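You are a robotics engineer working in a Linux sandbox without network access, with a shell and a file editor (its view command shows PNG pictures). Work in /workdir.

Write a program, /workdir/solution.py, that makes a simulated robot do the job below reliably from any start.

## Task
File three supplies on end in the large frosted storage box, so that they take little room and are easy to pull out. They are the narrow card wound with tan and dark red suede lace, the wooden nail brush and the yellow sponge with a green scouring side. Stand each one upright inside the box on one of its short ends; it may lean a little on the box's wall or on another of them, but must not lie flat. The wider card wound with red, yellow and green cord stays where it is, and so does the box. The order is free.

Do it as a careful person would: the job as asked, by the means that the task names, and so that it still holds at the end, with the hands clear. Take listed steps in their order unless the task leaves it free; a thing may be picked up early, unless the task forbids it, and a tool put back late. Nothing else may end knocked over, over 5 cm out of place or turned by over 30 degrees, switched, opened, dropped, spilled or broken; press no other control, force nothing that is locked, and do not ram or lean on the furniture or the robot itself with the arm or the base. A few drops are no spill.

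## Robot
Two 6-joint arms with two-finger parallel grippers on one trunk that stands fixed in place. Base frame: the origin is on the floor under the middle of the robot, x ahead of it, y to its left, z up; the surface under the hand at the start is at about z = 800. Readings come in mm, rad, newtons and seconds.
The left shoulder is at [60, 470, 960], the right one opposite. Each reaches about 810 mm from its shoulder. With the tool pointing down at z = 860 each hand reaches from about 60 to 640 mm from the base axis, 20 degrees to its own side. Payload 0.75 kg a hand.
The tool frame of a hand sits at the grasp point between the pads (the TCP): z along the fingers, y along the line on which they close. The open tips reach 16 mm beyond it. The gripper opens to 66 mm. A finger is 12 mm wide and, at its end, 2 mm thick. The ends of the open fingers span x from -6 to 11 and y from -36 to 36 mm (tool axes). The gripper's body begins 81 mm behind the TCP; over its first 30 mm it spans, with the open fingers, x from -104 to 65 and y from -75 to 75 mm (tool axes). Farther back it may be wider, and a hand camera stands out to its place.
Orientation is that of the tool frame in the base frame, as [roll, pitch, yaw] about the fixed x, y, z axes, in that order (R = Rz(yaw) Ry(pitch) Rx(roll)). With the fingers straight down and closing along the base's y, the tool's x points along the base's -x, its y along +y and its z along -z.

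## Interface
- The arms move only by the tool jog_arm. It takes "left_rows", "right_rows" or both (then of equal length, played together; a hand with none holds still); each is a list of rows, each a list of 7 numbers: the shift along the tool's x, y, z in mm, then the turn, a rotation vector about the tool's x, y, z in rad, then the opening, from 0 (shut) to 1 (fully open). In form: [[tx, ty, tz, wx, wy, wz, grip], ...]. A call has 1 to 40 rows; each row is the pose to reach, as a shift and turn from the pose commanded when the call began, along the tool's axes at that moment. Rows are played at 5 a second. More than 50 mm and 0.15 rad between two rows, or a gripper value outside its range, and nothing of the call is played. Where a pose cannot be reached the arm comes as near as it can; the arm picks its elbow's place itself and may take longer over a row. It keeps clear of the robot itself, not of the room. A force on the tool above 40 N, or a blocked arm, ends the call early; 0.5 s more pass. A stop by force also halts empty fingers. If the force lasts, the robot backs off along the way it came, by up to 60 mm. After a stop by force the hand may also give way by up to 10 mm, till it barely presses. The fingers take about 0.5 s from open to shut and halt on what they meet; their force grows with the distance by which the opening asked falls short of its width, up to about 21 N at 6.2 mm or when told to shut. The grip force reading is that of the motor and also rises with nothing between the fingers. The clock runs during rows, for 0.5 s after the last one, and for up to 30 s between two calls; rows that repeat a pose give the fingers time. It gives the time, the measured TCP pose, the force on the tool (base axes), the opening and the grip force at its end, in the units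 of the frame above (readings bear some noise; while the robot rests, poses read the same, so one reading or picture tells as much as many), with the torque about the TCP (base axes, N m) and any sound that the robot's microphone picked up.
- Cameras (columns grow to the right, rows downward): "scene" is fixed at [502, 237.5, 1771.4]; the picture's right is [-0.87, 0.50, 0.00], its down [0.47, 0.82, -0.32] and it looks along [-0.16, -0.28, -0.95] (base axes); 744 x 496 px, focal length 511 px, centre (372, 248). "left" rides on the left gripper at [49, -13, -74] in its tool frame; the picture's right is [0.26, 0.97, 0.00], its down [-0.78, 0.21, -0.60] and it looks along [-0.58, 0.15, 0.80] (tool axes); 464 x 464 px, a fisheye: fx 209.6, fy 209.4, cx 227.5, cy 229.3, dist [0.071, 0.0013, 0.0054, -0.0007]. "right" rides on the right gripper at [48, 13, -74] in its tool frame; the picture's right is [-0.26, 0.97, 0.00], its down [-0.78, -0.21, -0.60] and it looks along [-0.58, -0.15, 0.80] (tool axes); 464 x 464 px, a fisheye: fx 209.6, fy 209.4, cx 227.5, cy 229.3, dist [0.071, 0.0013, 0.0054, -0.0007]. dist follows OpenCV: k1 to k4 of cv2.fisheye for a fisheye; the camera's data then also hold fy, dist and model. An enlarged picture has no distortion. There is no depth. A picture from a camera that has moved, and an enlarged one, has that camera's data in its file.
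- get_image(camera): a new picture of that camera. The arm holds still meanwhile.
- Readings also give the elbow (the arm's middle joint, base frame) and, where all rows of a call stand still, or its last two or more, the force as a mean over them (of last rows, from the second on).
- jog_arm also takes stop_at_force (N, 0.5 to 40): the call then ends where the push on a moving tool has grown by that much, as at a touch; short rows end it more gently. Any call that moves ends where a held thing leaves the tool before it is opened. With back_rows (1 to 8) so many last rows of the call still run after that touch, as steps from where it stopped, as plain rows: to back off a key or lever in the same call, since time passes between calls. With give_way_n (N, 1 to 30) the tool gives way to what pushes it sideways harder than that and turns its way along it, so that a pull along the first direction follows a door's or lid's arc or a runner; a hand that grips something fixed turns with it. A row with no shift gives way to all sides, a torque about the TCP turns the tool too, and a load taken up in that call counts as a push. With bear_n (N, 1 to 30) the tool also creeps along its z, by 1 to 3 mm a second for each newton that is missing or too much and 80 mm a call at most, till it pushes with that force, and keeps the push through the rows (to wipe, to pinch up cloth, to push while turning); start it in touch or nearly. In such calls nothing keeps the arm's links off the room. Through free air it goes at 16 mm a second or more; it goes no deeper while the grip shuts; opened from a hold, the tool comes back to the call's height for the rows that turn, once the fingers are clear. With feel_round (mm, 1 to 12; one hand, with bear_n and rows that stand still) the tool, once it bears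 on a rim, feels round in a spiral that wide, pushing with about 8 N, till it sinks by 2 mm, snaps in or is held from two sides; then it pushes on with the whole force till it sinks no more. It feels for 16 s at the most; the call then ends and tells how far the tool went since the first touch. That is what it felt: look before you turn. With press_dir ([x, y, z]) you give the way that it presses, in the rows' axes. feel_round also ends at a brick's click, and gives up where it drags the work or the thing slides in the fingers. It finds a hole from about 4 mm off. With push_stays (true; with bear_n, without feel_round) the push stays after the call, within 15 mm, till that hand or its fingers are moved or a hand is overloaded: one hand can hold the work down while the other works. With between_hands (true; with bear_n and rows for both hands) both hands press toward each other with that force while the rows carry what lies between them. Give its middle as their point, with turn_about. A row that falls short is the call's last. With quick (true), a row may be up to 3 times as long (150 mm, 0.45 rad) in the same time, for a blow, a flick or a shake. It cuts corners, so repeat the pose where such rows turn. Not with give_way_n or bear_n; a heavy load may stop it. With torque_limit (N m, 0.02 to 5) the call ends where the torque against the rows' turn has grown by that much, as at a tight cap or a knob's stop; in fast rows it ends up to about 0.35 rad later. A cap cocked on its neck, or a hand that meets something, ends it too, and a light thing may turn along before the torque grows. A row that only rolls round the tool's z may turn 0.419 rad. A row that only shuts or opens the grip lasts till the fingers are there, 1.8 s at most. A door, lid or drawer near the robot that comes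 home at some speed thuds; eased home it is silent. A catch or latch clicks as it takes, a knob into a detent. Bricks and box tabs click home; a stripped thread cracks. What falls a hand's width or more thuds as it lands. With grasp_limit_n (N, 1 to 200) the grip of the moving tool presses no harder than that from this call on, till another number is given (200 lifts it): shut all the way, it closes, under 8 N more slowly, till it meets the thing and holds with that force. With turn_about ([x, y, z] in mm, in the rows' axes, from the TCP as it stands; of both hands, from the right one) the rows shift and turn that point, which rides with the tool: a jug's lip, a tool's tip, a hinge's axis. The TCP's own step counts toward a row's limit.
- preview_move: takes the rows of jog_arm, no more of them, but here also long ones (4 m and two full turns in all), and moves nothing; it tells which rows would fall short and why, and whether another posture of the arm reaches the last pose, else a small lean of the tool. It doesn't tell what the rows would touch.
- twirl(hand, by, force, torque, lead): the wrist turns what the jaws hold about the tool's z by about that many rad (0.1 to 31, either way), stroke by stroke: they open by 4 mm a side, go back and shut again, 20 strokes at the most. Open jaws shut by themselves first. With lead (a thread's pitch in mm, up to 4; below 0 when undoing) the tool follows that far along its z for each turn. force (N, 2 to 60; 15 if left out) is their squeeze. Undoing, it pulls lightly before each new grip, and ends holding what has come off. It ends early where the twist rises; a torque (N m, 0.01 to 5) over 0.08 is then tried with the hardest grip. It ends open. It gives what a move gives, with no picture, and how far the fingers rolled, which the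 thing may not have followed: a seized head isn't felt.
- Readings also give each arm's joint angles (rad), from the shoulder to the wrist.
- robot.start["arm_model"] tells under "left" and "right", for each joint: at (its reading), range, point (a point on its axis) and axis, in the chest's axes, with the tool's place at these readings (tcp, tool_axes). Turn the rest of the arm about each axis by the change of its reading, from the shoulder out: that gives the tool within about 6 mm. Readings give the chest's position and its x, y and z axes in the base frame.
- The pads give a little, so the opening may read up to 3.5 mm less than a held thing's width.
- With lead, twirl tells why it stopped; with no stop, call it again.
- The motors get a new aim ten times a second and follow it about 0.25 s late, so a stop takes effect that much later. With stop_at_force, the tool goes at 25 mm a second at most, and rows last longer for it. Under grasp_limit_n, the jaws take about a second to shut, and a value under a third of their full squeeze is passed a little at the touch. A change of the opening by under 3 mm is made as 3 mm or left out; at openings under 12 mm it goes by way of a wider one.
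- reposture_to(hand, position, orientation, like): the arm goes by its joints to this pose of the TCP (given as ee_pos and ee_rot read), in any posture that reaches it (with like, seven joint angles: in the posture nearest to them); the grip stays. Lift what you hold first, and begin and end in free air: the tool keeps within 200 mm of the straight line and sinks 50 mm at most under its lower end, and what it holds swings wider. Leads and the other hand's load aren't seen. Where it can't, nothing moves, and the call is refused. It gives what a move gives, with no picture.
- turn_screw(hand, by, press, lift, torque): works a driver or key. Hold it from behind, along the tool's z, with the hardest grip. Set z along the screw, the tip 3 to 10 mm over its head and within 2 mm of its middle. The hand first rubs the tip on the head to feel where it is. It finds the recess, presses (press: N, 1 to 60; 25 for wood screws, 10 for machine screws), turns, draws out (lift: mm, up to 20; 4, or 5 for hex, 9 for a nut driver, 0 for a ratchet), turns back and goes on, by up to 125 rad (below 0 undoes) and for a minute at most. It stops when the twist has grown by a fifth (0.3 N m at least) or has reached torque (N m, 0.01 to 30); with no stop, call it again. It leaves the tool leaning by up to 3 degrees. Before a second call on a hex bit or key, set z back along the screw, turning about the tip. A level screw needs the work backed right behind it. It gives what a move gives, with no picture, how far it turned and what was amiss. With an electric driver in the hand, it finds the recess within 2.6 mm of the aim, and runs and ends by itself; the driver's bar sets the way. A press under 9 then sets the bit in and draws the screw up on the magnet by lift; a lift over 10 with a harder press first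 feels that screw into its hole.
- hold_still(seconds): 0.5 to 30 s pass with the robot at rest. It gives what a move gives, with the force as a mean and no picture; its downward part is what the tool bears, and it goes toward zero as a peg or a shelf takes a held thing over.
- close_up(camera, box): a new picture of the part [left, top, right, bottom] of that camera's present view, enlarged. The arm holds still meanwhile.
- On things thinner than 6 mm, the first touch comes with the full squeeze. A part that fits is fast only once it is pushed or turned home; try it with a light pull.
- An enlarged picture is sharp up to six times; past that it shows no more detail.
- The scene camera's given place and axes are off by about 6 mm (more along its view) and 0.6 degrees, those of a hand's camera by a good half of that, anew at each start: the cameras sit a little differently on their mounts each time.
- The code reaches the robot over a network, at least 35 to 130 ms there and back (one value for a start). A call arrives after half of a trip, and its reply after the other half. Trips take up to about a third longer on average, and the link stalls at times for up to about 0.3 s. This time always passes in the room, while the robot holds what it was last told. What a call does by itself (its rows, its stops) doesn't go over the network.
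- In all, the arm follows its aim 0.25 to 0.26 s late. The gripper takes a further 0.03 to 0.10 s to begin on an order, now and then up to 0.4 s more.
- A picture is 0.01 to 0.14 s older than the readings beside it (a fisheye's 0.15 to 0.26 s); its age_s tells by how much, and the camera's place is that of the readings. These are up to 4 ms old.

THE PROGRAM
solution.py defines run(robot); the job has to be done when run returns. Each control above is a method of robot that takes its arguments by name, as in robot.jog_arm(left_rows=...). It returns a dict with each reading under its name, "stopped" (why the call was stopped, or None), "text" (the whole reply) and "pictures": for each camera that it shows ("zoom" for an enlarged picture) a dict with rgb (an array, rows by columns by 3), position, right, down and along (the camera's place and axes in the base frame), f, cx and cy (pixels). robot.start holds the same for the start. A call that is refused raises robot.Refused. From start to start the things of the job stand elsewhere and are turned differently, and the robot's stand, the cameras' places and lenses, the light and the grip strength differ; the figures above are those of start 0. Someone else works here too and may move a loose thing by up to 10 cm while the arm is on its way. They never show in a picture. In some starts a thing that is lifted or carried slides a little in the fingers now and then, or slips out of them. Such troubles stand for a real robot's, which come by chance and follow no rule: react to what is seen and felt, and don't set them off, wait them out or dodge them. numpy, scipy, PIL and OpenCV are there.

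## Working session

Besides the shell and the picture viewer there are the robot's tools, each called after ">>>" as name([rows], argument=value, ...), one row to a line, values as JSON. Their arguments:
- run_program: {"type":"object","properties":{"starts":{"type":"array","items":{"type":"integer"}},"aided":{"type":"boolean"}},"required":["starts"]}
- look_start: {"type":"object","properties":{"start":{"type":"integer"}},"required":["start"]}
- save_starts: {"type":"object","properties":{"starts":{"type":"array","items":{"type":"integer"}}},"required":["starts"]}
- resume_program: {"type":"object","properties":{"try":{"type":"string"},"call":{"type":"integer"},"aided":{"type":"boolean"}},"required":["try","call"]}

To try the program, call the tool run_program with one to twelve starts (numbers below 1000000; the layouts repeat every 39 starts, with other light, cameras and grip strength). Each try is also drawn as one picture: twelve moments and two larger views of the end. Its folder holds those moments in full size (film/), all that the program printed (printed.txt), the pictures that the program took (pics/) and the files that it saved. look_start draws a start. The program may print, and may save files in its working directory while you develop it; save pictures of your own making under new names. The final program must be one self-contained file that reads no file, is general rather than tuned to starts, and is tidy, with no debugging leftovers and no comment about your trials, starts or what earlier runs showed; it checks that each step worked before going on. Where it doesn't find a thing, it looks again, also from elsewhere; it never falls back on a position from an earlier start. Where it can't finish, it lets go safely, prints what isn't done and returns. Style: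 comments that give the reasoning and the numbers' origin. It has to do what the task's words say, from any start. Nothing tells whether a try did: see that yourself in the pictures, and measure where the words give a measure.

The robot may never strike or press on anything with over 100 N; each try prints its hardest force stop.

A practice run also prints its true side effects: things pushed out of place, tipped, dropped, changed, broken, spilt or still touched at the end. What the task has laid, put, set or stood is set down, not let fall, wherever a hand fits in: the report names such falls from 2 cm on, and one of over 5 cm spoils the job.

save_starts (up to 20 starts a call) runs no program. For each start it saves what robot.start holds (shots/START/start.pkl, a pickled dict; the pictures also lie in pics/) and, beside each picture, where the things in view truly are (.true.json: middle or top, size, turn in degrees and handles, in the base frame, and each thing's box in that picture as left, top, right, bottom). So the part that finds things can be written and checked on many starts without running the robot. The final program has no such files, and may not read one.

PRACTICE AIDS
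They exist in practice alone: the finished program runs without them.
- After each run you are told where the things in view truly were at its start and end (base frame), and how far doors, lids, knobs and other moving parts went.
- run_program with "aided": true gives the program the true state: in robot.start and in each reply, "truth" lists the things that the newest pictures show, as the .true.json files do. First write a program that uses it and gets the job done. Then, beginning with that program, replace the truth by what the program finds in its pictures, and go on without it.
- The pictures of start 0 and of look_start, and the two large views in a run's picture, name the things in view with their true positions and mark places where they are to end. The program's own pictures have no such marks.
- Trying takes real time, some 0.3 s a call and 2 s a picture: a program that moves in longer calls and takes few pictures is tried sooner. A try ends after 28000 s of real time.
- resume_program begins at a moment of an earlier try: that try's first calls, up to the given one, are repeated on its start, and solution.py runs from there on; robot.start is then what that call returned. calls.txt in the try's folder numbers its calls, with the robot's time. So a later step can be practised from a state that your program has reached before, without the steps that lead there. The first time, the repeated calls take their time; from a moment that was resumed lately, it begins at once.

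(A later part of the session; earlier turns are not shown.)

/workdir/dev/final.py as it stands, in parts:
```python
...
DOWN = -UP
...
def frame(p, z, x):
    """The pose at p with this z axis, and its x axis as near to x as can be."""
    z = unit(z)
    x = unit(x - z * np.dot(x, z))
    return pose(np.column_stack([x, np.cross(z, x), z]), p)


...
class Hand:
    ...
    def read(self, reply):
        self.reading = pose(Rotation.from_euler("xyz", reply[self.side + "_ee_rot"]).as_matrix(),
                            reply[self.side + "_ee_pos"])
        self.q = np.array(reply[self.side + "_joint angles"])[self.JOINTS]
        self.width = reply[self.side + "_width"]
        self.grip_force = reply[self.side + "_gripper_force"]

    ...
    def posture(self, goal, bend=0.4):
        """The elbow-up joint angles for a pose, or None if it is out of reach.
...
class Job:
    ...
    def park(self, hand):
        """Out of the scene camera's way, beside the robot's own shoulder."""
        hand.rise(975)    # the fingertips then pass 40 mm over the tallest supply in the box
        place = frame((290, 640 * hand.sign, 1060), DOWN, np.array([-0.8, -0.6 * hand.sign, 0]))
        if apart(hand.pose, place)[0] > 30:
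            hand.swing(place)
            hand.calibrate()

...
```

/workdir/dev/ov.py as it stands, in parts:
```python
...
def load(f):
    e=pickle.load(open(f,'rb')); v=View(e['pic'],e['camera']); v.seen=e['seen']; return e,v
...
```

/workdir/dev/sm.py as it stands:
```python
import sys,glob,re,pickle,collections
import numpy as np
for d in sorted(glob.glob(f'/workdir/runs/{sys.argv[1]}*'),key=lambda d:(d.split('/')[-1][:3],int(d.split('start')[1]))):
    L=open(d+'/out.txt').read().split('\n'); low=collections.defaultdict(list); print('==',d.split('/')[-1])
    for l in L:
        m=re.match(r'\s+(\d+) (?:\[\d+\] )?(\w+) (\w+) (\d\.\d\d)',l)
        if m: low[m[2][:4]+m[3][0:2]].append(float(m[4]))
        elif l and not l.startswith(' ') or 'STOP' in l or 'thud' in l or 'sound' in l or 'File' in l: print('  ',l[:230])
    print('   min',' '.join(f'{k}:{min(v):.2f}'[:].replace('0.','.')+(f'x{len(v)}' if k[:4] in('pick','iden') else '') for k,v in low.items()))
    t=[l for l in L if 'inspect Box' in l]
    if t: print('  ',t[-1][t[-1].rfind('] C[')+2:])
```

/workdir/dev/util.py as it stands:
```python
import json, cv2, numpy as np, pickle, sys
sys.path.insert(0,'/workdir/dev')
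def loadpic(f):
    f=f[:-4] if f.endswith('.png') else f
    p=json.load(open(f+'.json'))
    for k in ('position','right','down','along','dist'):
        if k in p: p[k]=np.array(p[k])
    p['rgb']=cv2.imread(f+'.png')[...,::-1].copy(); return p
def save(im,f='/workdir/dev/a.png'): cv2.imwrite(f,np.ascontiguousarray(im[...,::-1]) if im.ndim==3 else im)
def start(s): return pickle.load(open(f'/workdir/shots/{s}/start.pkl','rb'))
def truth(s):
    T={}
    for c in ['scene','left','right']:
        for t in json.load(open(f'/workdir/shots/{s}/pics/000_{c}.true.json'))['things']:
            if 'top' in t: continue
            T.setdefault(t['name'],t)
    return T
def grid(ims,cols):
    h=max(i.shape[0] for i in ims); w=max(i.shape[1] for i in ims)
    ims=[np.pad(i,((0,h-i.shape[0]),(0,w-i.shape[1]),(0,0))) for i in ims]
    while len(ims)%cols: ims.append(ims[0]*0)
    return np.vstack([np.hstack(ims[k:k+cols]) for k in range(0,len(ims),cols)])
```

>>> run_program(starts=[7,14,15,16,17,18], aided=true)

```text
start 7: the program ran to its end; ended at 304 s after 164 calls; force stops 0; side effects: none; picture: runs/022_start7/film.png
truly, at the start (base frame, mm): suede lace card middle [260.0, 165.0, 812.0], turned 135.0 degrees; frosted storage box top [324.0, -99.0, 803.0], turned 70.0 degrees; nail brush middle [280.0, 280.0, 817.0], turned 0.0 degrees; sponge middle [284.0, 369.0, 816.0]; frosted storage box middle [324.0, -99.0, 852.0], turned 70.0 degrees; polishing cloth middle [568.0, 110.0, 813.0], its own corners [[630.0, 95.0, 811.0], [612.0, 156.0, 815.0], [499.0, 143.0, 811.0], [521.0, 61.0, 811.0]], 46% lying open; rouge cloth middle [574.0, 115.0, 813.0], its own corners [[639.0, 102.0, 813.0], [620.0, 156.0, 813.0], [511.0, 127.0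, 814.0], [525.0, 72.0, 813.0]], 100% lying open; copper ring middle [522.0, 545.0, 807.0], turned -90.0 degrees; ring dish middle [540.0, 550.0, 808.0], turned -90.0 degrees; gold ring middle [556.0, 536.0, 807.0], turned -90.0 degrees; clear cord bag middle [651.0, -2.0, 822.0]; leather cord card middle [680.0, 16.0, 817.0], turned -90.0 degrees; silver chain spool middle [681.0, 118.0, 829.0], turned -90.0 degrees
truly, at the end (base frame, mm): suede lace card middle [309.0, -253.0, 857.0], turned 160.0 degrees; frosted storage box top [320.0, -106.0, 803.0], turned 70.0 degrees; nail brush middle [245.0, -227.0, 851.0], turned 70.0 degrees; sponge middle [330.0, -202.0, 851.0]; frosted storage box middle [320.0, -106.0, 852.0], turned 70.0 degrees; polishing cloth middle [568.0, 110.0, 813.0], its own corners [[630.0, 95.0, 811.0], [612.0, 156.0, 815.0], [499.0, 143.0, 811.0], [521.0, 61.0, 811.0]], 46% lying open; rouge cloth middle [574.0, 115.0, 813.0], its own corners [[639.0, 102.0, 813.0], [620.0, 156.0, 813.0], [511.0, 127.0, 814.0], [525.0, 72.0, 813.0]], 100% lying open; gold chain spool middle [674.0, 199.0, 834.0], turned -90.0 degrees; silver chain spool middle [681.0, 118.0, 829.0], turned -90.0 degrees; clear cord bag middle [651.0, -2.0, 822.0]; ring dish middle [540.0, 550.0, 808.0], turned -90.0 degrees; leather cord card middle [680.0, 16.0, 817.0], turned -90.0 degrees; coil winder crank middle [653.0, -370.0, 903.0], turned to 0.0 degrees (shut 0.0, open 360.0); punch case lid middle [776.0, 214.0, 857.0], turned to -0.0 degrees (shut 0.0, open 105.0)
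truly, parts that move: spray bottle trigger turns from 0 (shut) to 20 (open) degrees: -0 at the start, -0 to -0 on the way, -0 at the end; coil winder crank turns from 0 (shut) to 360 (open) degrees: 0 at the start, 0 to 0 on the way, 0 at the end; hole press ram slides from 0 (shut) to 28 (open) mm: 0 at the start, 0 to 0 on the way, 0 at the end; hole press lever turns from 0 (shut) to 123 (open) degrees: -0 at the start, -0 to -0 on the way, -0 at the end; punch case lid turns from 0 (shut) to 105 (open) degrees: -0 at the start, -0 to -0 on the way, -0 at the end; copper wire reel turns from 0 (shut) to 360 (open) degrees: 0 at the start, 0 to 0 on the way, 0 at the end

start 14: the program ran to its end; ended at 309 s after 167 calls; force stops 0; side effects: none; picture: runs/022_start14/film.png
truly, at the start (base frame, mm): suede lace card middle [341.0, 52.0, 812.0], turned 45.0 degrees; frosted storage box top [375.0, -288.0, 803.0], turned -83.0 degrees; nail brush middle [411.0, 369.0, 817.0], turned -5.0 degrees; sponge middle [433.0, 193.0, 816.0]; frosted storage box middle [375.0, -288.0, 852.0], turned -83.0 degrees; polishing cloth middle [668.0, 60.0, 813.0], its own corners [[730.0, 45.0, 811.0], [712.0, 106.0, 815.0], [599.0, 93.0, 811.0], [621.0, 11.0, 811.0]], 46% lying open; rouge cloth middle [674.0, 65.0, 813.0], its own corners [[739.0, 52.0, 813.0], [720.0, 106.0, 813.0], [611.0, 77.0, 814.0], [625.0, 22.0, 813.0]], 100% lying open; clear cord bag middle [751.0, -52.0, 822.0]
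truly, at the end (base frame, mm): suede lace card middle [435.0, -423.0, 857.0], turned -173.0 degrees; frosted storage box top [375.0, -288.0, 803.0], turned -83.0 degrees; nail brush middle [359.0, -425.0, 850.0], turned 99.0 degrees; sponge middle [425.0, -366.0, 851.0]; frosted storage box middle [375.0, -288.0, 852.0], turned -83.0 degrees; polishing cloth middle [668.0, 60.0, 813.0], its own corners [[730.0, 45.0, 811.0], [712.0, 106.0, 815.0], [599.0, 93.0, 811.0], [621.0, 11.0, 811.0]], 46% lying open; rouge cloth middle [674.0, 65.0, 813.0], its own corners [[739.0, 52.0, 813.0], [720.0, 106.0, 813.0], [611.0, 77.0, 814.0], [625.0, 22.0, 813.0]], 100% lying open; coil winder crank middle [753.0, -420.0, 903.0], turned to 0.0 degrees (shut 0.0, open 360.0)
truly, parts that move: spray bottle trigger turns from 0 (shut) to 20 (open) degrees: -0 at the start, -0 to -0 on the way, -0 at the end; coil winder crank turns from 0 (shut) to 360 (open) degrees: 0 at the start, 0 to 0 on the way, 0 at the end; copper wire reel turns from 0 (shut) to 360 (open) degrees: 0 at the start, 0 to 0 on the way, 0 at the end; punch guide turns from 0 (shut) to 100 (open) degrees: -0 at the start, -0 to -0 on the way, -0 at the end; punch case lid turns from 0 (shut) to 105 (open) degrees: -0 at the start, -0 to -0 on the way, -0 at the end; ultrasonic cleaner start key slides from 0 (shut) to 2 (open) mm: -0 at the start, -0 to -0 on the way, -0 at the end

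start 15: the program ran to its end; ended at 508 s after 294 calls; force stops 1, the hardest at 40 N; side effects: none; picture: runs/022_start15/film.png
truly, at the start (base frame, mm): suede lace card middle [341.0, 181.0, 812.0], turned 48.0 degrees; frosted storage box top [372.0, -68.0, 803.0], turned -82.0 degrees; nail brush middle [360.0, 450.0, 817.0], turned -24.0 degrees; sponge middle [402.0, 340.0, 816.0]; frosted storage box middle [372.0, -68.0, 852.0], turned -82.0 degrees; polishing cloth middle [618.0, 160.0, 813.0], its own corners [[680.0, 145.0, 811.0], [662.0, 206.0, 815.0], [549.0, 193.0, 811.0], [571.0, 111.0, 811.0]], 46% lying open; clear cord bag middle [701.0, 48.0, 822.0]
truly, at the end (base frame, mm): suede lace card middle [438.0, -203.0, 857.0], turned -174.0 degrees; frosted storage box top [372.0, -68.0, 803.0], turned -82.0 degrees; nail brush middle [346.0, 482.0, 817.0], turned 159.0 degrees; sponge middle [421.0, -146.0, 851.0]; hammer middle [575.0, -450.0, 816.0], turned -90.0 degrees; copper ring middle [572.0, 595.0, 807.0], turned -90.0 degrees; pliers middle [591.0, -723.0, 808.0], turned 0.0 degrees; ring dish middle [590.0, 600.0, 808.0], turned -90.0 degrees; gold ring middle [606.0, 586.0, 807.0], turned -90.0 degrees
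truly, parts that move: spray bottle trigger turns from 0 (shut) to 20 (open) degrees: -0 at the start, -0 to -0 on the way, -0 at the end; copper wire reel turns from 0 (shut) to 360 (open) degrees: 0 at the start, 0 to 0 on the way, 0 at the end; coil winder crank turns from 0 (shut) to 360 (open) degrees: 0 at the start, 0 to 0 on the way, 0 at the end

start 16: the program ran to its end; ended at 337 s after 190 calls; force stops 0; side effects: none; picture: runs/022_start16/film.png
truly, at the start (base frame, mm): suede lace card middle [310.0, 19.0, 812.0], turned 113.0 degrees; frosted storage box top [325.0, -274.0, 803.0], turned 103.0 degrees; nail brush middle [234.0, 214.0, 817.0], turned 97.0 degrees; sponge middle [330.0, 169.0, 816.0]; frosted storage box middle [325.0, -274.0, 852.0], turned 103.0 degrees; polishing cloth middle [568.0, 60.0, 813.0], its own corners [[630.0, 45.0, 811.0], [612.0, 106.0, 815.0], [499.0, 93.0, 811.0], [521.0, 11.0, 811.0]], 46% lying open; rouge cloth middle [574.0, 65.0, 813.0], its own corners [[639.0, 52.0, 813.0], [620.0, 106.0, 813.0], [511.0, 77.0, 814.0], [525.0, 22.0, 813.0]], 100% lying open; gold chain spool middle [674.0, 149.0, 834.0], turned -90.0 degrees; clear cord bag middle [651.0, -52.0, 822.0]; silver chain spool middle [681.0, 68.0, 829.0], turned -90.0 degrees; leather cord card middle [680.0, -34.0, 817.0], turned -90.0 degrees; ring dish middle [540.0, 500.0, 808.0], turned -90.0 degrees; brass bangle middle [650.0, 465.0, 808.0], turned -90.0 degrees; punch case lid middle [776.0, 164.0, 857.0], turned to -0.0 degrees (shut 0.0, open 105.0); letter punch middle [767.0, 101.0, 836.0], turned -79.0 degrees; letter punch case middle [774.0, 163.0, 824.0], turned -79.0 degrees
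truly, at the end (base frame, mm): suede lace card middle [400.0, -401.0, 857.0], turned -167.0 degrees; frosted storage box top [325.0, -274.0, 803.0], turned 103.0 degrees; nail brush middle [324.0, -413.0, 850.0], turned 104.0 degrees; sponge middle [382.0, -343.0, 851.0]; frosted storage box middle [325.0, -274.0, 852.0], turned 103.0 degrees; polishing cloth middle [568.0, 60.0, 813.0], its own corners [[630.0, 45.0, 811.0], [612.0, 106.0, 815.0], [499.0, 93.0, 811.0], [521.0, 11.0, 811.0]], 46% lying open; rouge cloth middle [574.0, 65.0, 813.0], its own corners [[639.0, 52.0, 813.0], [620.0, 106.0, 813.0], [511.0, 77.0, 814.0], [525.0, 22.0, 813.0]], 100% lying open; gold chain spool middle [674.0, 149.0, 834.0], turned -90.0 degrees; coil winder crank middle [653.0, -420.0, 903.0], turned to 0.0 degrees (shut 0.0, open 360.0); copper ring middle [522.0, 495.0, 807.0], turned -90.0 degrees; ring dish middle [540.0, 500.0, 808.0], turned -90.0 degrees; silver chain spool middle [681.0, 68.0, 829.0], turned -90.0 degrees; copper wire reel middle [684.0, -370.0, 848.0], turned to 0.0 degrees (shut 0.0, open 360.0); brass bangle middle [650.0, 465.0, 808.0], turned -90.0 degrees; clear cord bag middle [651.0, -52.0, 822.0]
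truly, parts that move: punch case lid turns from 0 (shut) to 105 (open) degrees: -0 at the start, -0 to -0 on the way, -0 at the end; spray bottle trigger turns from 0 (shut) to 20 (open) degrees: -0 at the start, -0 to -0 on the way, -0 at the end; hole press ram slides from 0 (shut) to 28 (open) mm: 0 at the start, 0 to 0 on the way, 0 at the end; coil winder crank turns from 0 (shut) to 360 (open) degrees: 0 at the start, 0 to 0 on the way, 0 at the end; copper wire reel turns from 0 (shut) to 360 (open) degrees: 0 at the start, 0 to 0 on the way, 0 at the end; punch guide turns from 0 (shut) to 100 (open) degrees: -0 at the start, -0 to -0 on the way, -0 at the end

start 17: the program ran to its end; ended at 298 s after 165 calls; force stops 0; side effects: none; picture: runs/022_start17/film.png
truly, at the start (base frame, mm): suede lace card middle [313.0, 94.0, 812.0], turned 33.0 degrees; frosted storage box top [386.0, -182.0, 803.0], turned -80.0 degrees; nail brush middle [421.0, 251.0, 817.0], turned 24.0 degrees; sponge middle [387.0, 390.0, 816.0]; frosted storage box middle [386.0, -182.0, 852.0], turned -80.0 degrees; copper ring middle [572.0, 495.0, 807.0], turned -90.0 degrees; ring dish middle [590.0, 500.0, 808.0], turned -90.0 degrees; silver ring middle [598.0, 518.0, 807.0], turned -90.0 degrees; polishing cloth middle [618.0, 60.0, 813.0], its own corners [[680.0, 45.0, 811.0], [662.0, 106.0, 815.0], [549.0, 93.0, 811.0], [571.0, 11.0, 811.0]], 46% lying open; brass bangle middle [700.0, 465.0, 808.0], turned -90.0 degrees; rouge cloth middle [624.0, 65.0, 813.0], its own corners [[689.0, 52.0, 813.0], [670.0, 106.0, 813.0], [561.0, 77.0, 814.0], [575.0, 22.0, 813.0]], 100% lying open
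truly, at the end (base frame, mm): suede lace card middle [447.0, -315.0, 857.0], turned -170.0 degrees; frosted storage box top [386.0, -182.0, 803.0], turned -80.0 degrees; nail brush middle [377.0, -321.0, 850.0], turned 101.0 degrees; sponge middle [439.0, -257.0, 851.0]; frosted storage box middle [386.0, -182.0, 852.0], turned -80.0 degrees; polishing cloth middle [618.0, 60.0, 813.0], its own corners [[680.0, 45.0, 811.0], [662.0, 106.0, 815.0], [549.0, 93.0, 811.0], [571.0, 11.0, 811.0]], 46% lying open; rouge cloth middle [624.0, 65.0, 813.0], its own corners [[689.0, 52.0, 813.0], [670.0, 106.0, 813.0], [561.0, 77.0, 814.0], [575.0, 22.0, 813.0]], 100% lying open; clear cord bag middle [701.0, -52.0, 822.0]; copper ring middle [572.0, 495.0, 807.0], turned -90.0 degrees; coil winder crank middle [703.0, -420.0, 903.0], turned to 0.0 degrees (shut 0.0, open 360.0); gold chain spool middle [724.0, 149.0, 834.0], turned -90.0 degrees; gold ring middle [606.0, 486.0, 807.0], turned -90.0 degrees; ring dish middle [590.0, 500.0, 808.0], turned -90.0 degrees; copper wire reel middle [734.0, -370.0, 848.0], turned to 0.0 degrees (shut 0.0, open 360.0); leather cord card middle [730.0, -35.0, 817.0], turned -90.0 degrees; silver chain spool middle [731.0, 68.0, 829.0], turned -90.0 degrees
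truly, parts that move: spray bottle trigger turns from 0 (shut) to 20 (open) degrees: -0 at the start, -0 to -0 on the way, -0 at the end; coil winder crank turns from 0 (shut) to 360 (open) degrees: 0 at the start, 0 to 0 on the way, 0 at the end; copper wire reel turns from 0 (shut) to 360 (open) degrees: 0 at the start, 0 to 0 on the way, 0 at the end; ultrasonic cleaner start key slides from 0 (shut) to 2 (open) mm: -0 at the start, -0 to -0 on the way, -0 at the end; punch case lid turns from 0 (shut) to 105 (open) degrees: -0 at the start, -0 to -0 on the way, -0 at the end

start 18: the program ran to its end; ended at 446 s after 288 calls; force stops 0; side effects: none; picture: runs/022_start18/film.png
truly, at the start (base frame, mm): suede lace card middle [331.0, 78.0, 812.0], turned 79.0 degrees; frosted storage box top [337.0, -266.0, 803.0], turned -105.0 degrees; nail brush middle [446.0, 236.0, 817.0], turned 144.0 degrees; sponge middle [372.0, 349.0, 816.0]; frosted storage box middle [337.0, -266.0, 852.0], turned -105.0 degrees; ring dish middle [590.0, 500.0, 808.0], turned -90.0 degrees; polishing cloth middle [618.0, 60.0, 813.0], its own corners [[680.0, 45.0, 811.0], [662.0, 106.0, 815.0], [549.0, 93.0, 811.0], [571.0, 11.0, 811.0]], 46% lying open; rouge cloth middle [624.0, 65.0, 813.0], its own corners [[689.0, 52.0, 813.0], [670.0, 106.0, 813.0], [561.0, 77.0, 814.0], [575.0, 22.0, 813.0]], 100% lying open; brass bangle middle [700.0, 465.0, 808.0], turned -90.0 degrees; clear cord bag middle [701.0, -52.0, 822.0]; gold chain spool middle [724.0, 149.0, 834.0], turned -90.0 degrees; leather cord card middle [730.0, -34.0, 817.0], turned -90.0 degrees; silver display tray middle [595.0, 635.0, 804.0], turned -86.0 degrees; silver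 chain spool middle [731.0, 68.0, 829.0], turned -90.0 degrees
truly, at the end (base frame, mm): suede lace card middle [335.0, -416.0, 857.0], turned 164.0 degrees; frosted storage box top [337.0, -268.0, 803.0], turned -106.0 degrees; nail brush middle [446.0, 236.0, 817.0], turned 144.0 degrees; sponge middle [351.0, -363.0, 851.0]; hammer middle [575.0, -550.0, 816.0], turned -90.0 degrees; silver display tray middle [595.0, 635.0, 804.0], turned -86.0 degrees; pliers middle [591.0, -823.0, 808.0], turned 0.0 degrees; ring dish middle [590.0, 500.0, 808.0], turned -90.0 degrees; frosted storage box middle [337.0, -268.0, 852.0], turned -106.0 degrees
truly, parts that move: spray bottle trigger turns from 0 (shut) to 20 (open) degrees: -0 at the start, -0 to -0 on the way, -0 at the end; coil winder crank turns from 0 (shut) to 360 (open) degrees: 0 at the start, 0 to 0 on the way, 0 at the end; copper wire reel turns from 0 (shut) to 360 (open) degrees: 0 at the start, 0 to 0 on the way, 0 at the end; punch guide turns from 0 (shut) to 100 (open) degrees: -0 at the start, -0 to -0 on the way, -0 at the end; ultrasonic cleaner start key slides from 0 (shut) to 2 (open) mm: -0 at the start, -0 to -0 on the way, -0 at the end; punch case lid turns from 0 (shut) to 105 (open) degrees: -0 at the start, -0 to -0 on the way, -0 at the end
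```

```bash
cd /workdir; python3 dev/sm.py 022; for s in 15 18; do sed -n '/identify Brush/,$p' runs/022_start$s/out.txt | cut -c1-110 | grep -v "settle 0" | head -34; echo; done
```

```text
== 022_start7
   END ['Card', 'Sponge', 'Brush']
   min caliti:.95 findBo:.87 locaBo:.47 idenCa:.75x1 pickCa:.78x2 lhldCa:.80 handCa:.85 rhldCa:.66 stanBo:.47 inspBo:.51 inspCa:.95 idenSp:.92x1 pickSp:1.00x2 lhldSp:.89 handSp:.95 rhldSp:.77 inspSp:.86 idenBr:.77x1 pickBr:.71x3 lhldBr:.85 handBr:.95 rhldBr:.95 inspBr:.89
   C[309,-253,857] y160 t80 N[245,-227,851] y70 t84 S[330,-202,851] top899 F[320,-106,852] y70 t0
== 022_start14
   END ['Card', 'Sponge', 'Brush']
   min caliti:.87 findBo:.95 locaBo:.71 idenCa:.71x1 pickCa:.73x3 lhldCa:.67 handCa:.73 rhldCa:.56 stanBo:.71 inspBo:.75 inspCa:.91 idenSp:1.00x1 pickSp:.99x2 lhldSp:.87 handSp:.98 rhldSp:.68 inspSp:.84 idenBr:.90x1 pickBr:.74x3 lhldBr:.70 handBr:.90 rhldBr:.92 inspBr:.95
   C[435,-423,857] y-173 t80 N[359,-425,850] y99 t78 S[425,-366,851] top899 F[375,-288,852] y-83 t0
== 022_start15
         [3] STOP stopped in row 4 (right hand): the force on the tool passed its limit at 40 N (the readings are from after the stop); the commanded pose is now the measured one
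   suede lace card: stopped in row 4 (right hand): the force on the tool passed its limit at 40 N (the readings are from after the stop); the commanded pose is now the measured one
         [141] STOP stopped in row 4 (left hand): the held thing left the tool; the commanded pose is now the measured one
   nail brush: stopped in row 4 (left hand): the held thing left the tool; the commanded pose is now the measured one
   nail brush: the left hand does not see it where it should be
   nail brush: the fingers do not get down beside it
   nail brush: the left hand does not see it where it should be
   nail brush: the left hand does not see it where it should be
   END ['Card', 'Sponge']
   min caliti:.97 findBo:.90 locaBo:.68 idenCa:.80x1 pickCa:.80x2 lhldCa:.73 handCa:.79 rhldCa:.80 stanBo:.67 inspBo:.86 inspCa:.94 idenSp:.85x1 pickSp:.99x2 lhldSp:.91 handSp:.99 rhldSp:.76 inspSp:.88 idenBr:.02x41 pickBr:.52x15 lhldBr:.82
   C[438,-203,857] y-174 t81 N[360,450,817] y-24 t0 S[421,-146,851] top899 F[372,-68,852] y-82 t0
== 022_start16
   nail brush: the left hand does not see it where it should be
   END ['Card', 'Sponge', 'Brush']
   min caliti:.94 findBo:.73 locaBo:.63 idenCa:.75x1 pickCa:.76x2 lhldCa:.72 handCa:.83 rhldCa:.81 stanBo:.70 inspBo:.84 inspCa:.95 idenSp:.95x1 pickSp:.99x2 lhldSp:.84 handSp:1.00 rhldSp:.78 inspSp:.87 idenBr:.81x2 pickBr:.31x5 lhldBr:.83 handBr:1.00 rhldBr:.98 inspBr:.96
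   C[400,-401,857] y-167 t79 N[324,-413,850] y104 t78 S[382,-343,851] top899 F[325,-274,852] y103 t0
== 022_start17
   END ['Card', 'Sponge', 'Brush']
   min caliti:.87 findBo:.85 locaBo:.77 idenCa:.79x1 pickCa:.77x3 lhldCa:.66 handCa:.77 rhldCa:.54 stanBo:.71 inspBo:.81 inspCa:.93 idenSp:.93x1 pickSp:1.00x2 lhldSp:.87 handSp:.95 rhldSp:.80 inspSp:.85 idenBr:.78x1 pickBr:.72x3 lhldBr:.72 handBr:.96 rhldBr:.95 inspBr:1.00
   C[447,-315,857] y-170 t80 N[377,-321,850] y101 t79 S[439,-257,851] top899 F[386,-182,852] y-80 t0
== 022_start18
   nail brush: the fingers do not get down beside it
   nail brush: the fingers do not get down beside it
   nail brush: the fingers do not get down beside it
   nail brush: the fingers do not get down beside it
   nail brush: the fingers do not get down beside it
   END ['Card', 'Sponge']
   min caliti:.97 findBo:.94 locaBo:.76 idenCa:.79x1 pickCa:.80x2 lhldCa:.74 handCa:.77 rhldCa:.70 stanBo:.67 inspBo:.81 inspCa:.94 idenSp:.87x1 pickSp:1.00x4 lhldSp:.90 handSp:1.00 rhldSp:.81 inspSp:.86 idenBr:.90x5 pickBr:.81x35
   C[335,-416,857] y164 t81 N[446,236,817] y144 t0 S[351,-363,851] top899 F[337,-268,852] y-106 t0
   32 identify Brush 0.94 rest 0 [361. 458. 796.] 156
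   33 [132] pick Brush 0.87 [-5.7 -5.8 -2.5] [-0.3  0.5 -0.6] 
      settle 1 [ 0.9 -0.2 -0.6]
   34 [136] pick Brush 0.84 [-0.6 -0.8  2.3] [ 0.2  0.5 -0.7] 
      [137] down [-0.2  0.1  1.2]
      [138] left shut 34.3 14.2
   35 [140] lhld Brush 0.82 [ 3.7  0.6 -2.6] [ 0.4 -4.2  0.1]
  picked ->  [18.8  0.6  9.4] axis [0.996 0.007 0.086] [ 0.086  0.003 -0.996]
      [141] STOP stopped in row 4 (left hand): the held thing left the tool; the commanded pose is now the mea
nail brush: stopped in row 4 (left hand): the held thing left the tool; the commanded pose is now the measured
      [142] left shut 0.0 0.1
   36 [153] find_box Box 0.90 [-1.5  2.9  6.5] [-0.2  0.3 -0. ] 
   37 [155] locate_box Box 0.68 [-0.6 -2.1  1.1] [-0.6  0.   0.2] 
   38 identify Brush 0.15 rest 0 [213. -48. 799.] 132
   39 identify Brush 0.31 rest 0 [212. 237. 799.] 90
   40 identify Brush 0.19 rest 0 [207. 441. 800.] 114
   41 identify Brush 0.03 rest 1 [419. 351. 800.] 68
   42 identify Brush 0.13 rest 0 [315. 186. 800.] 96
   43 identify Brush 0.04 rest 0 [419. 403. 800.] 68
   44 identify Brush 0.20 rest 2 [378. 148. 800.] 88
   45 identify Brush 0.34 rest 2 [210. -52. 798.] -91
   46 identify Brush 0.44 rest 2 [199. 230. 803.] 89
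   47 identify Brush 0.51 rest 2 [215. 443. 803.] -89
   48 [170] pick Brush 0.54 [  3.5 -12.7  45.9] [-0.2 -0.6 -1.3] 
nail brush: the left hand does not see it where it should be
   49 [183] find_box Box 0.90 [-1.5  2.9  6.5] [-0.2  0.3 -0.1] 
   50 [185] locate_box Box 0.68 [-0.7  0.8  1.1] [0.  0.1 0.1] 
   51 identify Brush 0.15 rest 0 [213. -38. 800.] 130
   52 identify Brush 0.31 rest 0 [212. 238. 800.] 90
   53 identify Brush 0.16 rest 0 [208. 456. 799.] 117
   54 identify Brush 0.03 rest 0 [421. 346. 800.] 74
   55 identify Brush 0.13 rest 0 [315. 185. 800.] 96
   56 identify Brush 0.03 rest 0 [418. 397. 800.] 65
   57 identify Brush 0.19 rest 2 [378. 148. 800.] 87

   34 identify Brush 0.90 rest 0 [456. 251. 797.] 144
   35 [124] pick Brush 0.83 [ -9.9 -13.    0.8] [-0.1  0.1  2.8] 
   36 [127] pick Brush 0.85 [-0.9  4.6  1. ] [0.3 0.3 1.1] 
   37 [129] pick Brush 0.86 [ 0.5 -0.8  0.3] [ 0.   0.  -0.2] 
   38 [131] pick Brush 0.86 [-0.1  0.3 -0.5] [0.1 0.1 0.1] 
   39 [133] pick Brush 0.85 [-0.   0.1  0.2] [0.2 0.2 0. ] 
   40 [135] pick Brush 0.84 [0.  0.  0.4] [0. 0. 0.] 
   41 [137] pick Brush 0.86 [-0.   0.1  0.1] [-0.  -0.  -0.1] 
nail brush: the fingers do not get down beside it
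   42 [150] find_box Box 0.94 [2.  1.4 3.9] [ 0.1 -0.5 -0.9] 
   43 [152] locate_box Box 0.77 [ 0.2 -9.  -2.2] [ 0.3 -0.5  0.2] 
   44 identify Brush 0.91 rest 0 [456. 251. 797.] 144
   45 [158] pick Brush 0.81 [ -8.5 -13.9   0.7] [-0.2  0.1  2.4] 
   46 [161] pick Brush 0.87 [-2.   5.1  1. ] [0.1 0.1 1.4] 
      settle 1 [ 1.  -0.3 -0.6]
   47 [164] pick Brush 0.84 [ 0.3 -0.4  0.4] [-0.  -0.1 -0. ] 
   48 [166] pick Brush 0.83 [ 0.2  0.2 -0.3] [ 0. -0.  0.] 
   49 [168] pick Brush 0.84 [ 0.1 -0.1  0.3] [ 0.  -0.  -0.1] 
      settle 1 [ 0.4  0.6 -1.1]
   50 [171] pick Brush 0.86 [-0.2 -0.  -0. ] [0.1 0.1 0. ] 
   51 [173] pick Brush 0.85 [ 0.2 -0.1  0.1] [-0.  -0.1 -0. ] 
nail brush: the fingers do not get down beside it
   52 [186] find_box Box 0.94 [2.  1.4 3.9] [ 0.1 -0.5 -0.8] 
   53 [188] locate_box Box 0.77 [ -1.9 -10.3  -2. ] [ 0.  -0.  -0.1] 
   54 identify Brush 0.90 rest 0 [456. 251. 797.] 144
   55 [194] pick Brush 0.82 [ -8.3 -13.6   0.6] [-0.2  0.1  2.5] 
   56 [197] pick Brush 0.85 [-2.   4.6  1. ] [0.1 0.1 1.2] 
   57 [199] pick Brush 0.85 [0.6 0.1 0.3] [-0.  -0.1  0. ] 
   58 [201] pick Brush 0.85 [-0.4 -0.2  0.3] [ 0. -0. -0.] 
   59 [203] pick Brush 0.84 [ 0.2 -0.2  0.1] [ 0. -0. -0.] 
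   60 [205] pick Brush 0.86 [-0.1  0.2 -0.5] [-0. -0. -0.] 
   61 [207] pick Brush 0.84 [-0.1  0.2  0. ] [-0.  -0.   0.2] 
nail brush: the fingers do not get down beside it
   62 [220] find_box Box 0.94 [2.  1.4 3.9] [ 0.1 -0.5 -0.9] 
```

```bash
cd /workdir; grep -h -A1 "lower" runs/022_start{7,14,16,17,18}/out.txt | sed 's/ N\[[0-9]*,[0-9]*,817\][^SF]*/ /; s/S\[[0-9]*,[0-9]*,816\] top832//' | grep -v "^--" | cut -c1-170 | sed 's/inspect Box.*F\[/F[/' | head -24; grep -h "down" runs/022_start{7,14,16}/out.txt | tr -s ' ' | tr '\n' ' '; python3 - <<'E'
import sys; sys.path.insert(0,'/workdir/dev')
from util import *
import glob
s=start(15); print(s['right_ee_pos'],s['right_ee_rot'],s['right_joint angles'],s['right_force'],s['right_elbow'])
s=start(2); print(s['right_ee_pos'],s['right_ee_rot'],s['right_joint angles'],s['right_force'],s['right_elbow'])
f=sorted(glob.glob('/workdir/runs/022_start15/pics/*scene.png')); print(len(f))
a=cv2.imread(f[-1])[...,::-1]
save(cv2.resize(a,None,fx=1.8,fy=1.8,interpolation=cv2.INTER_CUBIC))
E
```

```text
      lower [3.6, 2.0, 3.3, 3.4, 2.4, 0.4, 0.2] [3.  0.6 1.2] C[313,-235,860] y158 t89  F[324,-99,852] y70 t0
   17 [59] F[324,-99,852] y70 t0
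      lower [3.2, 3.0, 3.3, 1.4, 2.9, 2.4, 2.3, 2.2] [ 2.1  0.2 -5.5] C[312,-245,857] y159 t80 S[337,-194,846] top893 F[324,-99,852] y70 t0
   29 [113] F[324,-99,852] y70 t0
      lower [2.5, 2.6, 3.1, 3.1, 3.5, 1.1, 0.7, 0.1] [ 2.6  0.5 -3.2] C[309,-253,857] y160 t80 N[246,-225,851] y79 t86 S[330,-202,851] top899 F[320,-106,852] y70 t0
   43 [164] F[320,-106,852] y70 t0
      lower [2.8, 3.3, 2.6, 3.1, 2.8, 1.2, 0.5, 0.1] [ 1.6  0.5 -1. ] C[430,-414,861] y-174 t89  F[375,-288,852] y-83 t0
   18 [65] F[375,-288,852] y-83 t0
      lower [3.6, 2.9, 2.6, 2.2, 3.8, 1.9, 2.9, 1.8] [ 2.6  1.5 -4.1] C[435,-423,857] y-173 t80 S[426,-366,848] top893 F[375,-288,852] y-83 t0
   30 [116] F[375,-288,852] y-83 t0
      lower [1.9, 2.8, 3.4, 2.7, 3.7, 2.2, 0.1, 0.1] [ 1.4  1.  -0.6] C[435,-423,857] y-173 t80 N[359,-421,851] y105 t83 S[425,-366,851] top899 F[375,-288,852] y-83 t0
   44 [167] F[375,-288,852] y-83 t0
      lower [2.9, 3.5, 2.5, 1.7, 0.3, 0.0] [0.7 0.7 1.5] C[394,-393,861] y-167 t88  F[325,-274,852] y103 t0
   17 [60] F[325,-274,852] y103 t0
      lower [2.3, 3.0, 2.4, 2.4, 3.4, 2.9, 2.3, 2.4] [ 0.5  3.2 -3.8] C[400,-401,857] y-167 t79 S[383,-346,848] top893 F[325,-274,852] y103 t0
   29 [114] F[325,-274,852] y103 t0
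      lower [2.8, 3.7, 1.7, 2.8, 2.8, 3.0, 0.4, 0.0] [ 0.1 -0.6 -0.9] C[400,-401,857] y-167 t79 N[323,-409,851] y112 t83 S[382,-343,851] top899 F[325,-274,852] y103 t0
   48 [190] F[325,-274,852] y103 t0
      lower [3.3, 2.1, 2.4, 0.7, 0.1] [ 2.  -0.6  7.6] C[445,-306,859] y-171 t89  F[386,-182,852] y-80 t0
   18 [62] F[386,-182,852] y-80 t0
      lower [3.5, 2.2, 3.5, 3.4, 2.0, 2.3, 2.4, 2.0] [-0.2  0.3 -5.2] C[447,-315,857] y-170 t80 S[438,-260,848] top894 F[386,-182,852] y-80 t0
   30 [114] F[386,-182,852] y-80 t0
      lower [3.5, 2.7, 3.6, 2.7, 2.9, 2.8, 0.1, 0.1] [ 0.7  1.9 -2.1] C[447,-315,857] y-170 t80 N[377,-316,851] y109 t85 S[439,-257,851] top899 F[386,-182,852] y-80 t0
   44 [165] F[386,-182,852] y-80 t0
 [18] down [1.9 0.2 0.9]  [70] down [-0.3 0.5 0.4]  [71] down [-1.3 1.6 -0.8]  [72] down [ 0.7 -0.9 0.5]  [73] down [ 0.9 0.6 -0.6]  [126] down [ 0.7 -1.5 -0.1]  [21] down [-2. -2.2 -7.8]  [76] down [ 0.6 -0.4 0.4]  [77] down [-0.2 -1.4 0.2]  [78] down [-0. -1.3 -2.8]  [79] down [-1.1 1.9 0.3]  [129] down [-2.4 -0.2 -3.9]  [18] down [-0.2 0.7 -0.9]  [72] down [-0.8 -0.4 -2. ]  [73] down [-0.6 -1.6 1.6]  [74] down [-2.1 -0.6 1.2]  [75] down [ 2.5 -0.7 -2.3]  [152] down [ 0.1 -1.1 -0.9] [288.5, 24.8, 986.9] [-3.128, -0.007, -3.14] [1.138, 0.78, 0.0, 0.606, 0.0, 1.772, 1.134] [0.1, 2.1, 0.9] [166.0, -240.0, 1131.1]
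[353.5, -4.3, 986.6] [-3.128, -0.009, -3.14] [1.009, 0.831, 0.0, 0.511, 0.0, 1.815, 1.005] [0.9, 1.3, 1.3] [200.1, -249.0, 1118.1]
13
```

View /workdir/dev/a.png

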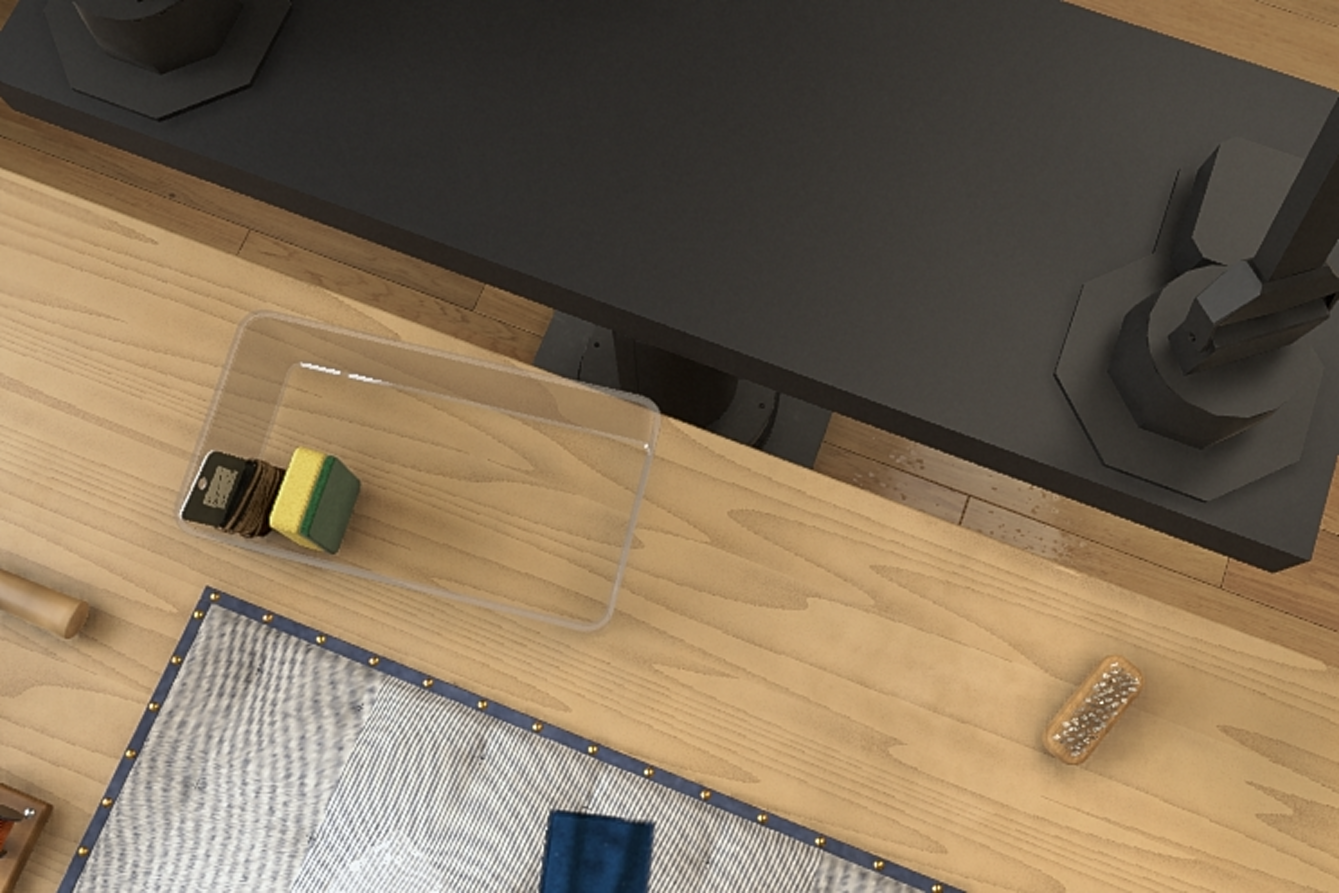

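```bash
cd /workdir; python3 - <<'E'
import pickle,glob,os
for f in sorted(glob.glob('/workdir/runs/022_start7/v*.pkl'))[28:]:
    e=pickle.load(open(f,'rb')); t=e['truth'].get('frosted storage box'); print(os.path.basename(f)[:-4], t and t['centre'][:2],end='; ')
E
echo; sed -n '/identify Brush/,$p' runs/022_start7/out.txt | cut -c1-100 | tail -18; head -5 runs/022_start15/calls.txt; ls runs/022_start15/film; python3 - <<'E'
import sys; sys.path.insert(0,'/workdir/dev')
from util import *
exec(open('/workdir/dev/final.py').read())
np.set_printoptions(suppress=True,precision=2,linewidth=200)
class R:
    def __init__(s,n): s.start=start(n)
    def jog_arm(s,**k):
        for r in k['right_rows'][:6]: print(np.array(r))
        raise SystemExit
j=Job(R(15)); h=j.right
print(h.q, h.posture(frame((290,-640,1060),DOWN,np.array([-.8,.6,0]))))
j.park(h)
E
```

```text
v029_inspect_Box [324.0, -99.0]; v030_inspect_Card None; v031_inspect_Sponge None; v032_identify_Brush None; v033_pick_Brush [324.0, -99.0]; v034_pick_Brush [324.0, -99.0]; v035_pick_Brush [324.0, -99.0]; v036_heldl_Brush [324.0, -99.0]; v037_heldl_Brush [324.0, -99.0]; v038_hand_over_Brush [324.0, -99.0]; v039_heldr_Brush [324.0, -99.0]; v040_stand_Box [324.0, -99.0]; v041_heldr_Brush [324.0, -99.0]; v042_stand_Box [324.0, -99.0]; v043_inspect_Box [320.0, -106.0]; v044_inspect_Card None; v045_inspect_Sponge None; v046_inspect_Brush None; 
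  picked ->  [12.7  2.4  5. ] axis [0.988 0.055 0.144] [ 0.143  0.03  -0.989]
      settle 1 [-1.3 -0.5  0.9]
   37 [133] lhld Brush 0.91 [-0.7 -1.9 -4. ] [ 0.3  8.5 -3.1]
      settle 0 [-0.   0.6  0.4]
      [137] right shut 35.3 12.8
   38 [140] hand_over Brush 0.95 [ 2.7 -0.8  3.4] [ 1.  -0.7 -0.3] 
  handed ->  [-5.  0. 36.] axis [-0.015 -0.    -1.   ] [ 1.    -0.    -0.015]
   39 [144] rhld Brush 0.95 [ 0.4 -0.7 -4.1] [-0.5 -2.9  0.5]
   40 [144] stand Box 0.70 [-1.5 -9.1  0.7] [-0.2 -0.6  0.6] 
   41 [147] rhld Brush 1.00 [-0.4 -0.1  0.9] [-0.2  0.4  1.1]
   42 [147] stand Box 0.50 [-7.2 -1.2  1. ] [-0.2  0.9  1.4] 
      settle 0 [ 0.3 -0.5  0.7]
      lower [2.5, 2.6, 3.1, 3.1, 3.5, 1.1, 0.7, 0.1] [ 2.6  0.5 -3.2] C[309,-253,857] y160 t80 N[246
   43 [164] inspect Box 0.54 [ 6.5  2.7 -0.6] [ 0.2 -0.6 -1.7] C[309,-253,857] y160 t80 N[245,-227,8
   44 [164] inspect Card 0.95 [ 0.5 -0.1 -0.7] [ 0.2 -0.3  0.2] 
   45 [164] inspect Sponge 0.88 [ 0.5  0.6 -0.2] [-0.1 -0.1  0.7] 
   46 [164] inspect Brush 0.89 [ 3.4 -6.1 -1.2] [-5.6  0.1  3.1] 
END ['Card', 'Sponge', 'Brush']
1 3.0 s jog_arm
2 3.1 s get_image
3 4.4 s jog_arm
4 5.7 s jog_arm
5 7.1 s jog_arm
00_0s.png
01_26s.png
02_58s.png
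03_89s.png
04_115s.png
05_164s.png
06_204s.png
07_280s.png
08_313s.png
09_368s.png
10_472s.png
11_508s.png
[1.14 0.78 0.61 0.   1.77 1.13] [-0.64 -0.24  1.83  0.    1.55  0.01]
[-20.55 -15.8  -11.75  -0.01  -0.01   0.02   1.  ]
[-39.31 -31.19 -16.43  -0.01  -0.01   0.03   1.  ]
[-57.1  -47.42 -21.    -0.01  -0.01   0.05   1.  ]
[-73.89 -64.45 -25.45  -0.01  -0.01   0.06   1.  ]
[-89.64 -82.19 -29.78  -0.01  -0.01   0.08   1.  ]
[-104.32 -100.6   -33.99   -0.01   -0.01    0.1     1.  ]
```

```bash
cd /workdir; python3 dev/ov.py 022_start7 3 520 4 14 16 40 42 43; grep " Box " runs/022_start7/out.txt | cut -c1-70
```

```text
    3 [6] find_box Box 0.87 [ 1.5  0.1 -3.5] [ 0.2  0.2 -0.2] 
    4 [8] locate_box Box 0.47 [ 14.9 -16.6  -3.9] [-2.3 -1.7  1.2] 
   14 [40] stand Box 0.47 [-2.9 -2.7 -2.1] [0.  0.1 0.7] 
   16 [43] stand Box 0.59 [-4.5  2.9  0.9] [-0.1  0.4  1.1] 
   17 [59] inspect Box 0.51 [6.1 0.2 1. ] [ 0.1 -0.1 -2. ] C[312,-245,
   26 [91] stand Box 0.48 [ 0.6 -1.2  1.2] [0.3 2.1 0.9] 
   28 [94] stand Box 0.69 [-4.2  1.1  0. ] [0.3 0.2 1.2] 
   29 [113] inspect Box 0.55 [ 2.8  0.2 -2. ] [-1.1 -2.  -2. ] C[312,-
   40 [144] stand Box 0.70 [-1.5 -9.1  0.7] [-0.2 -0.6  0.6] 
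   42 [147] stand Box 0.50 [-7.2 -1.2  1. ] [-0.2  0.9  1.4] 
   43 [164] inspect Box 0.54 [ 6.5  2.7 -0.6] [ 0.2 -0.6 -1.7] C[309,-
```

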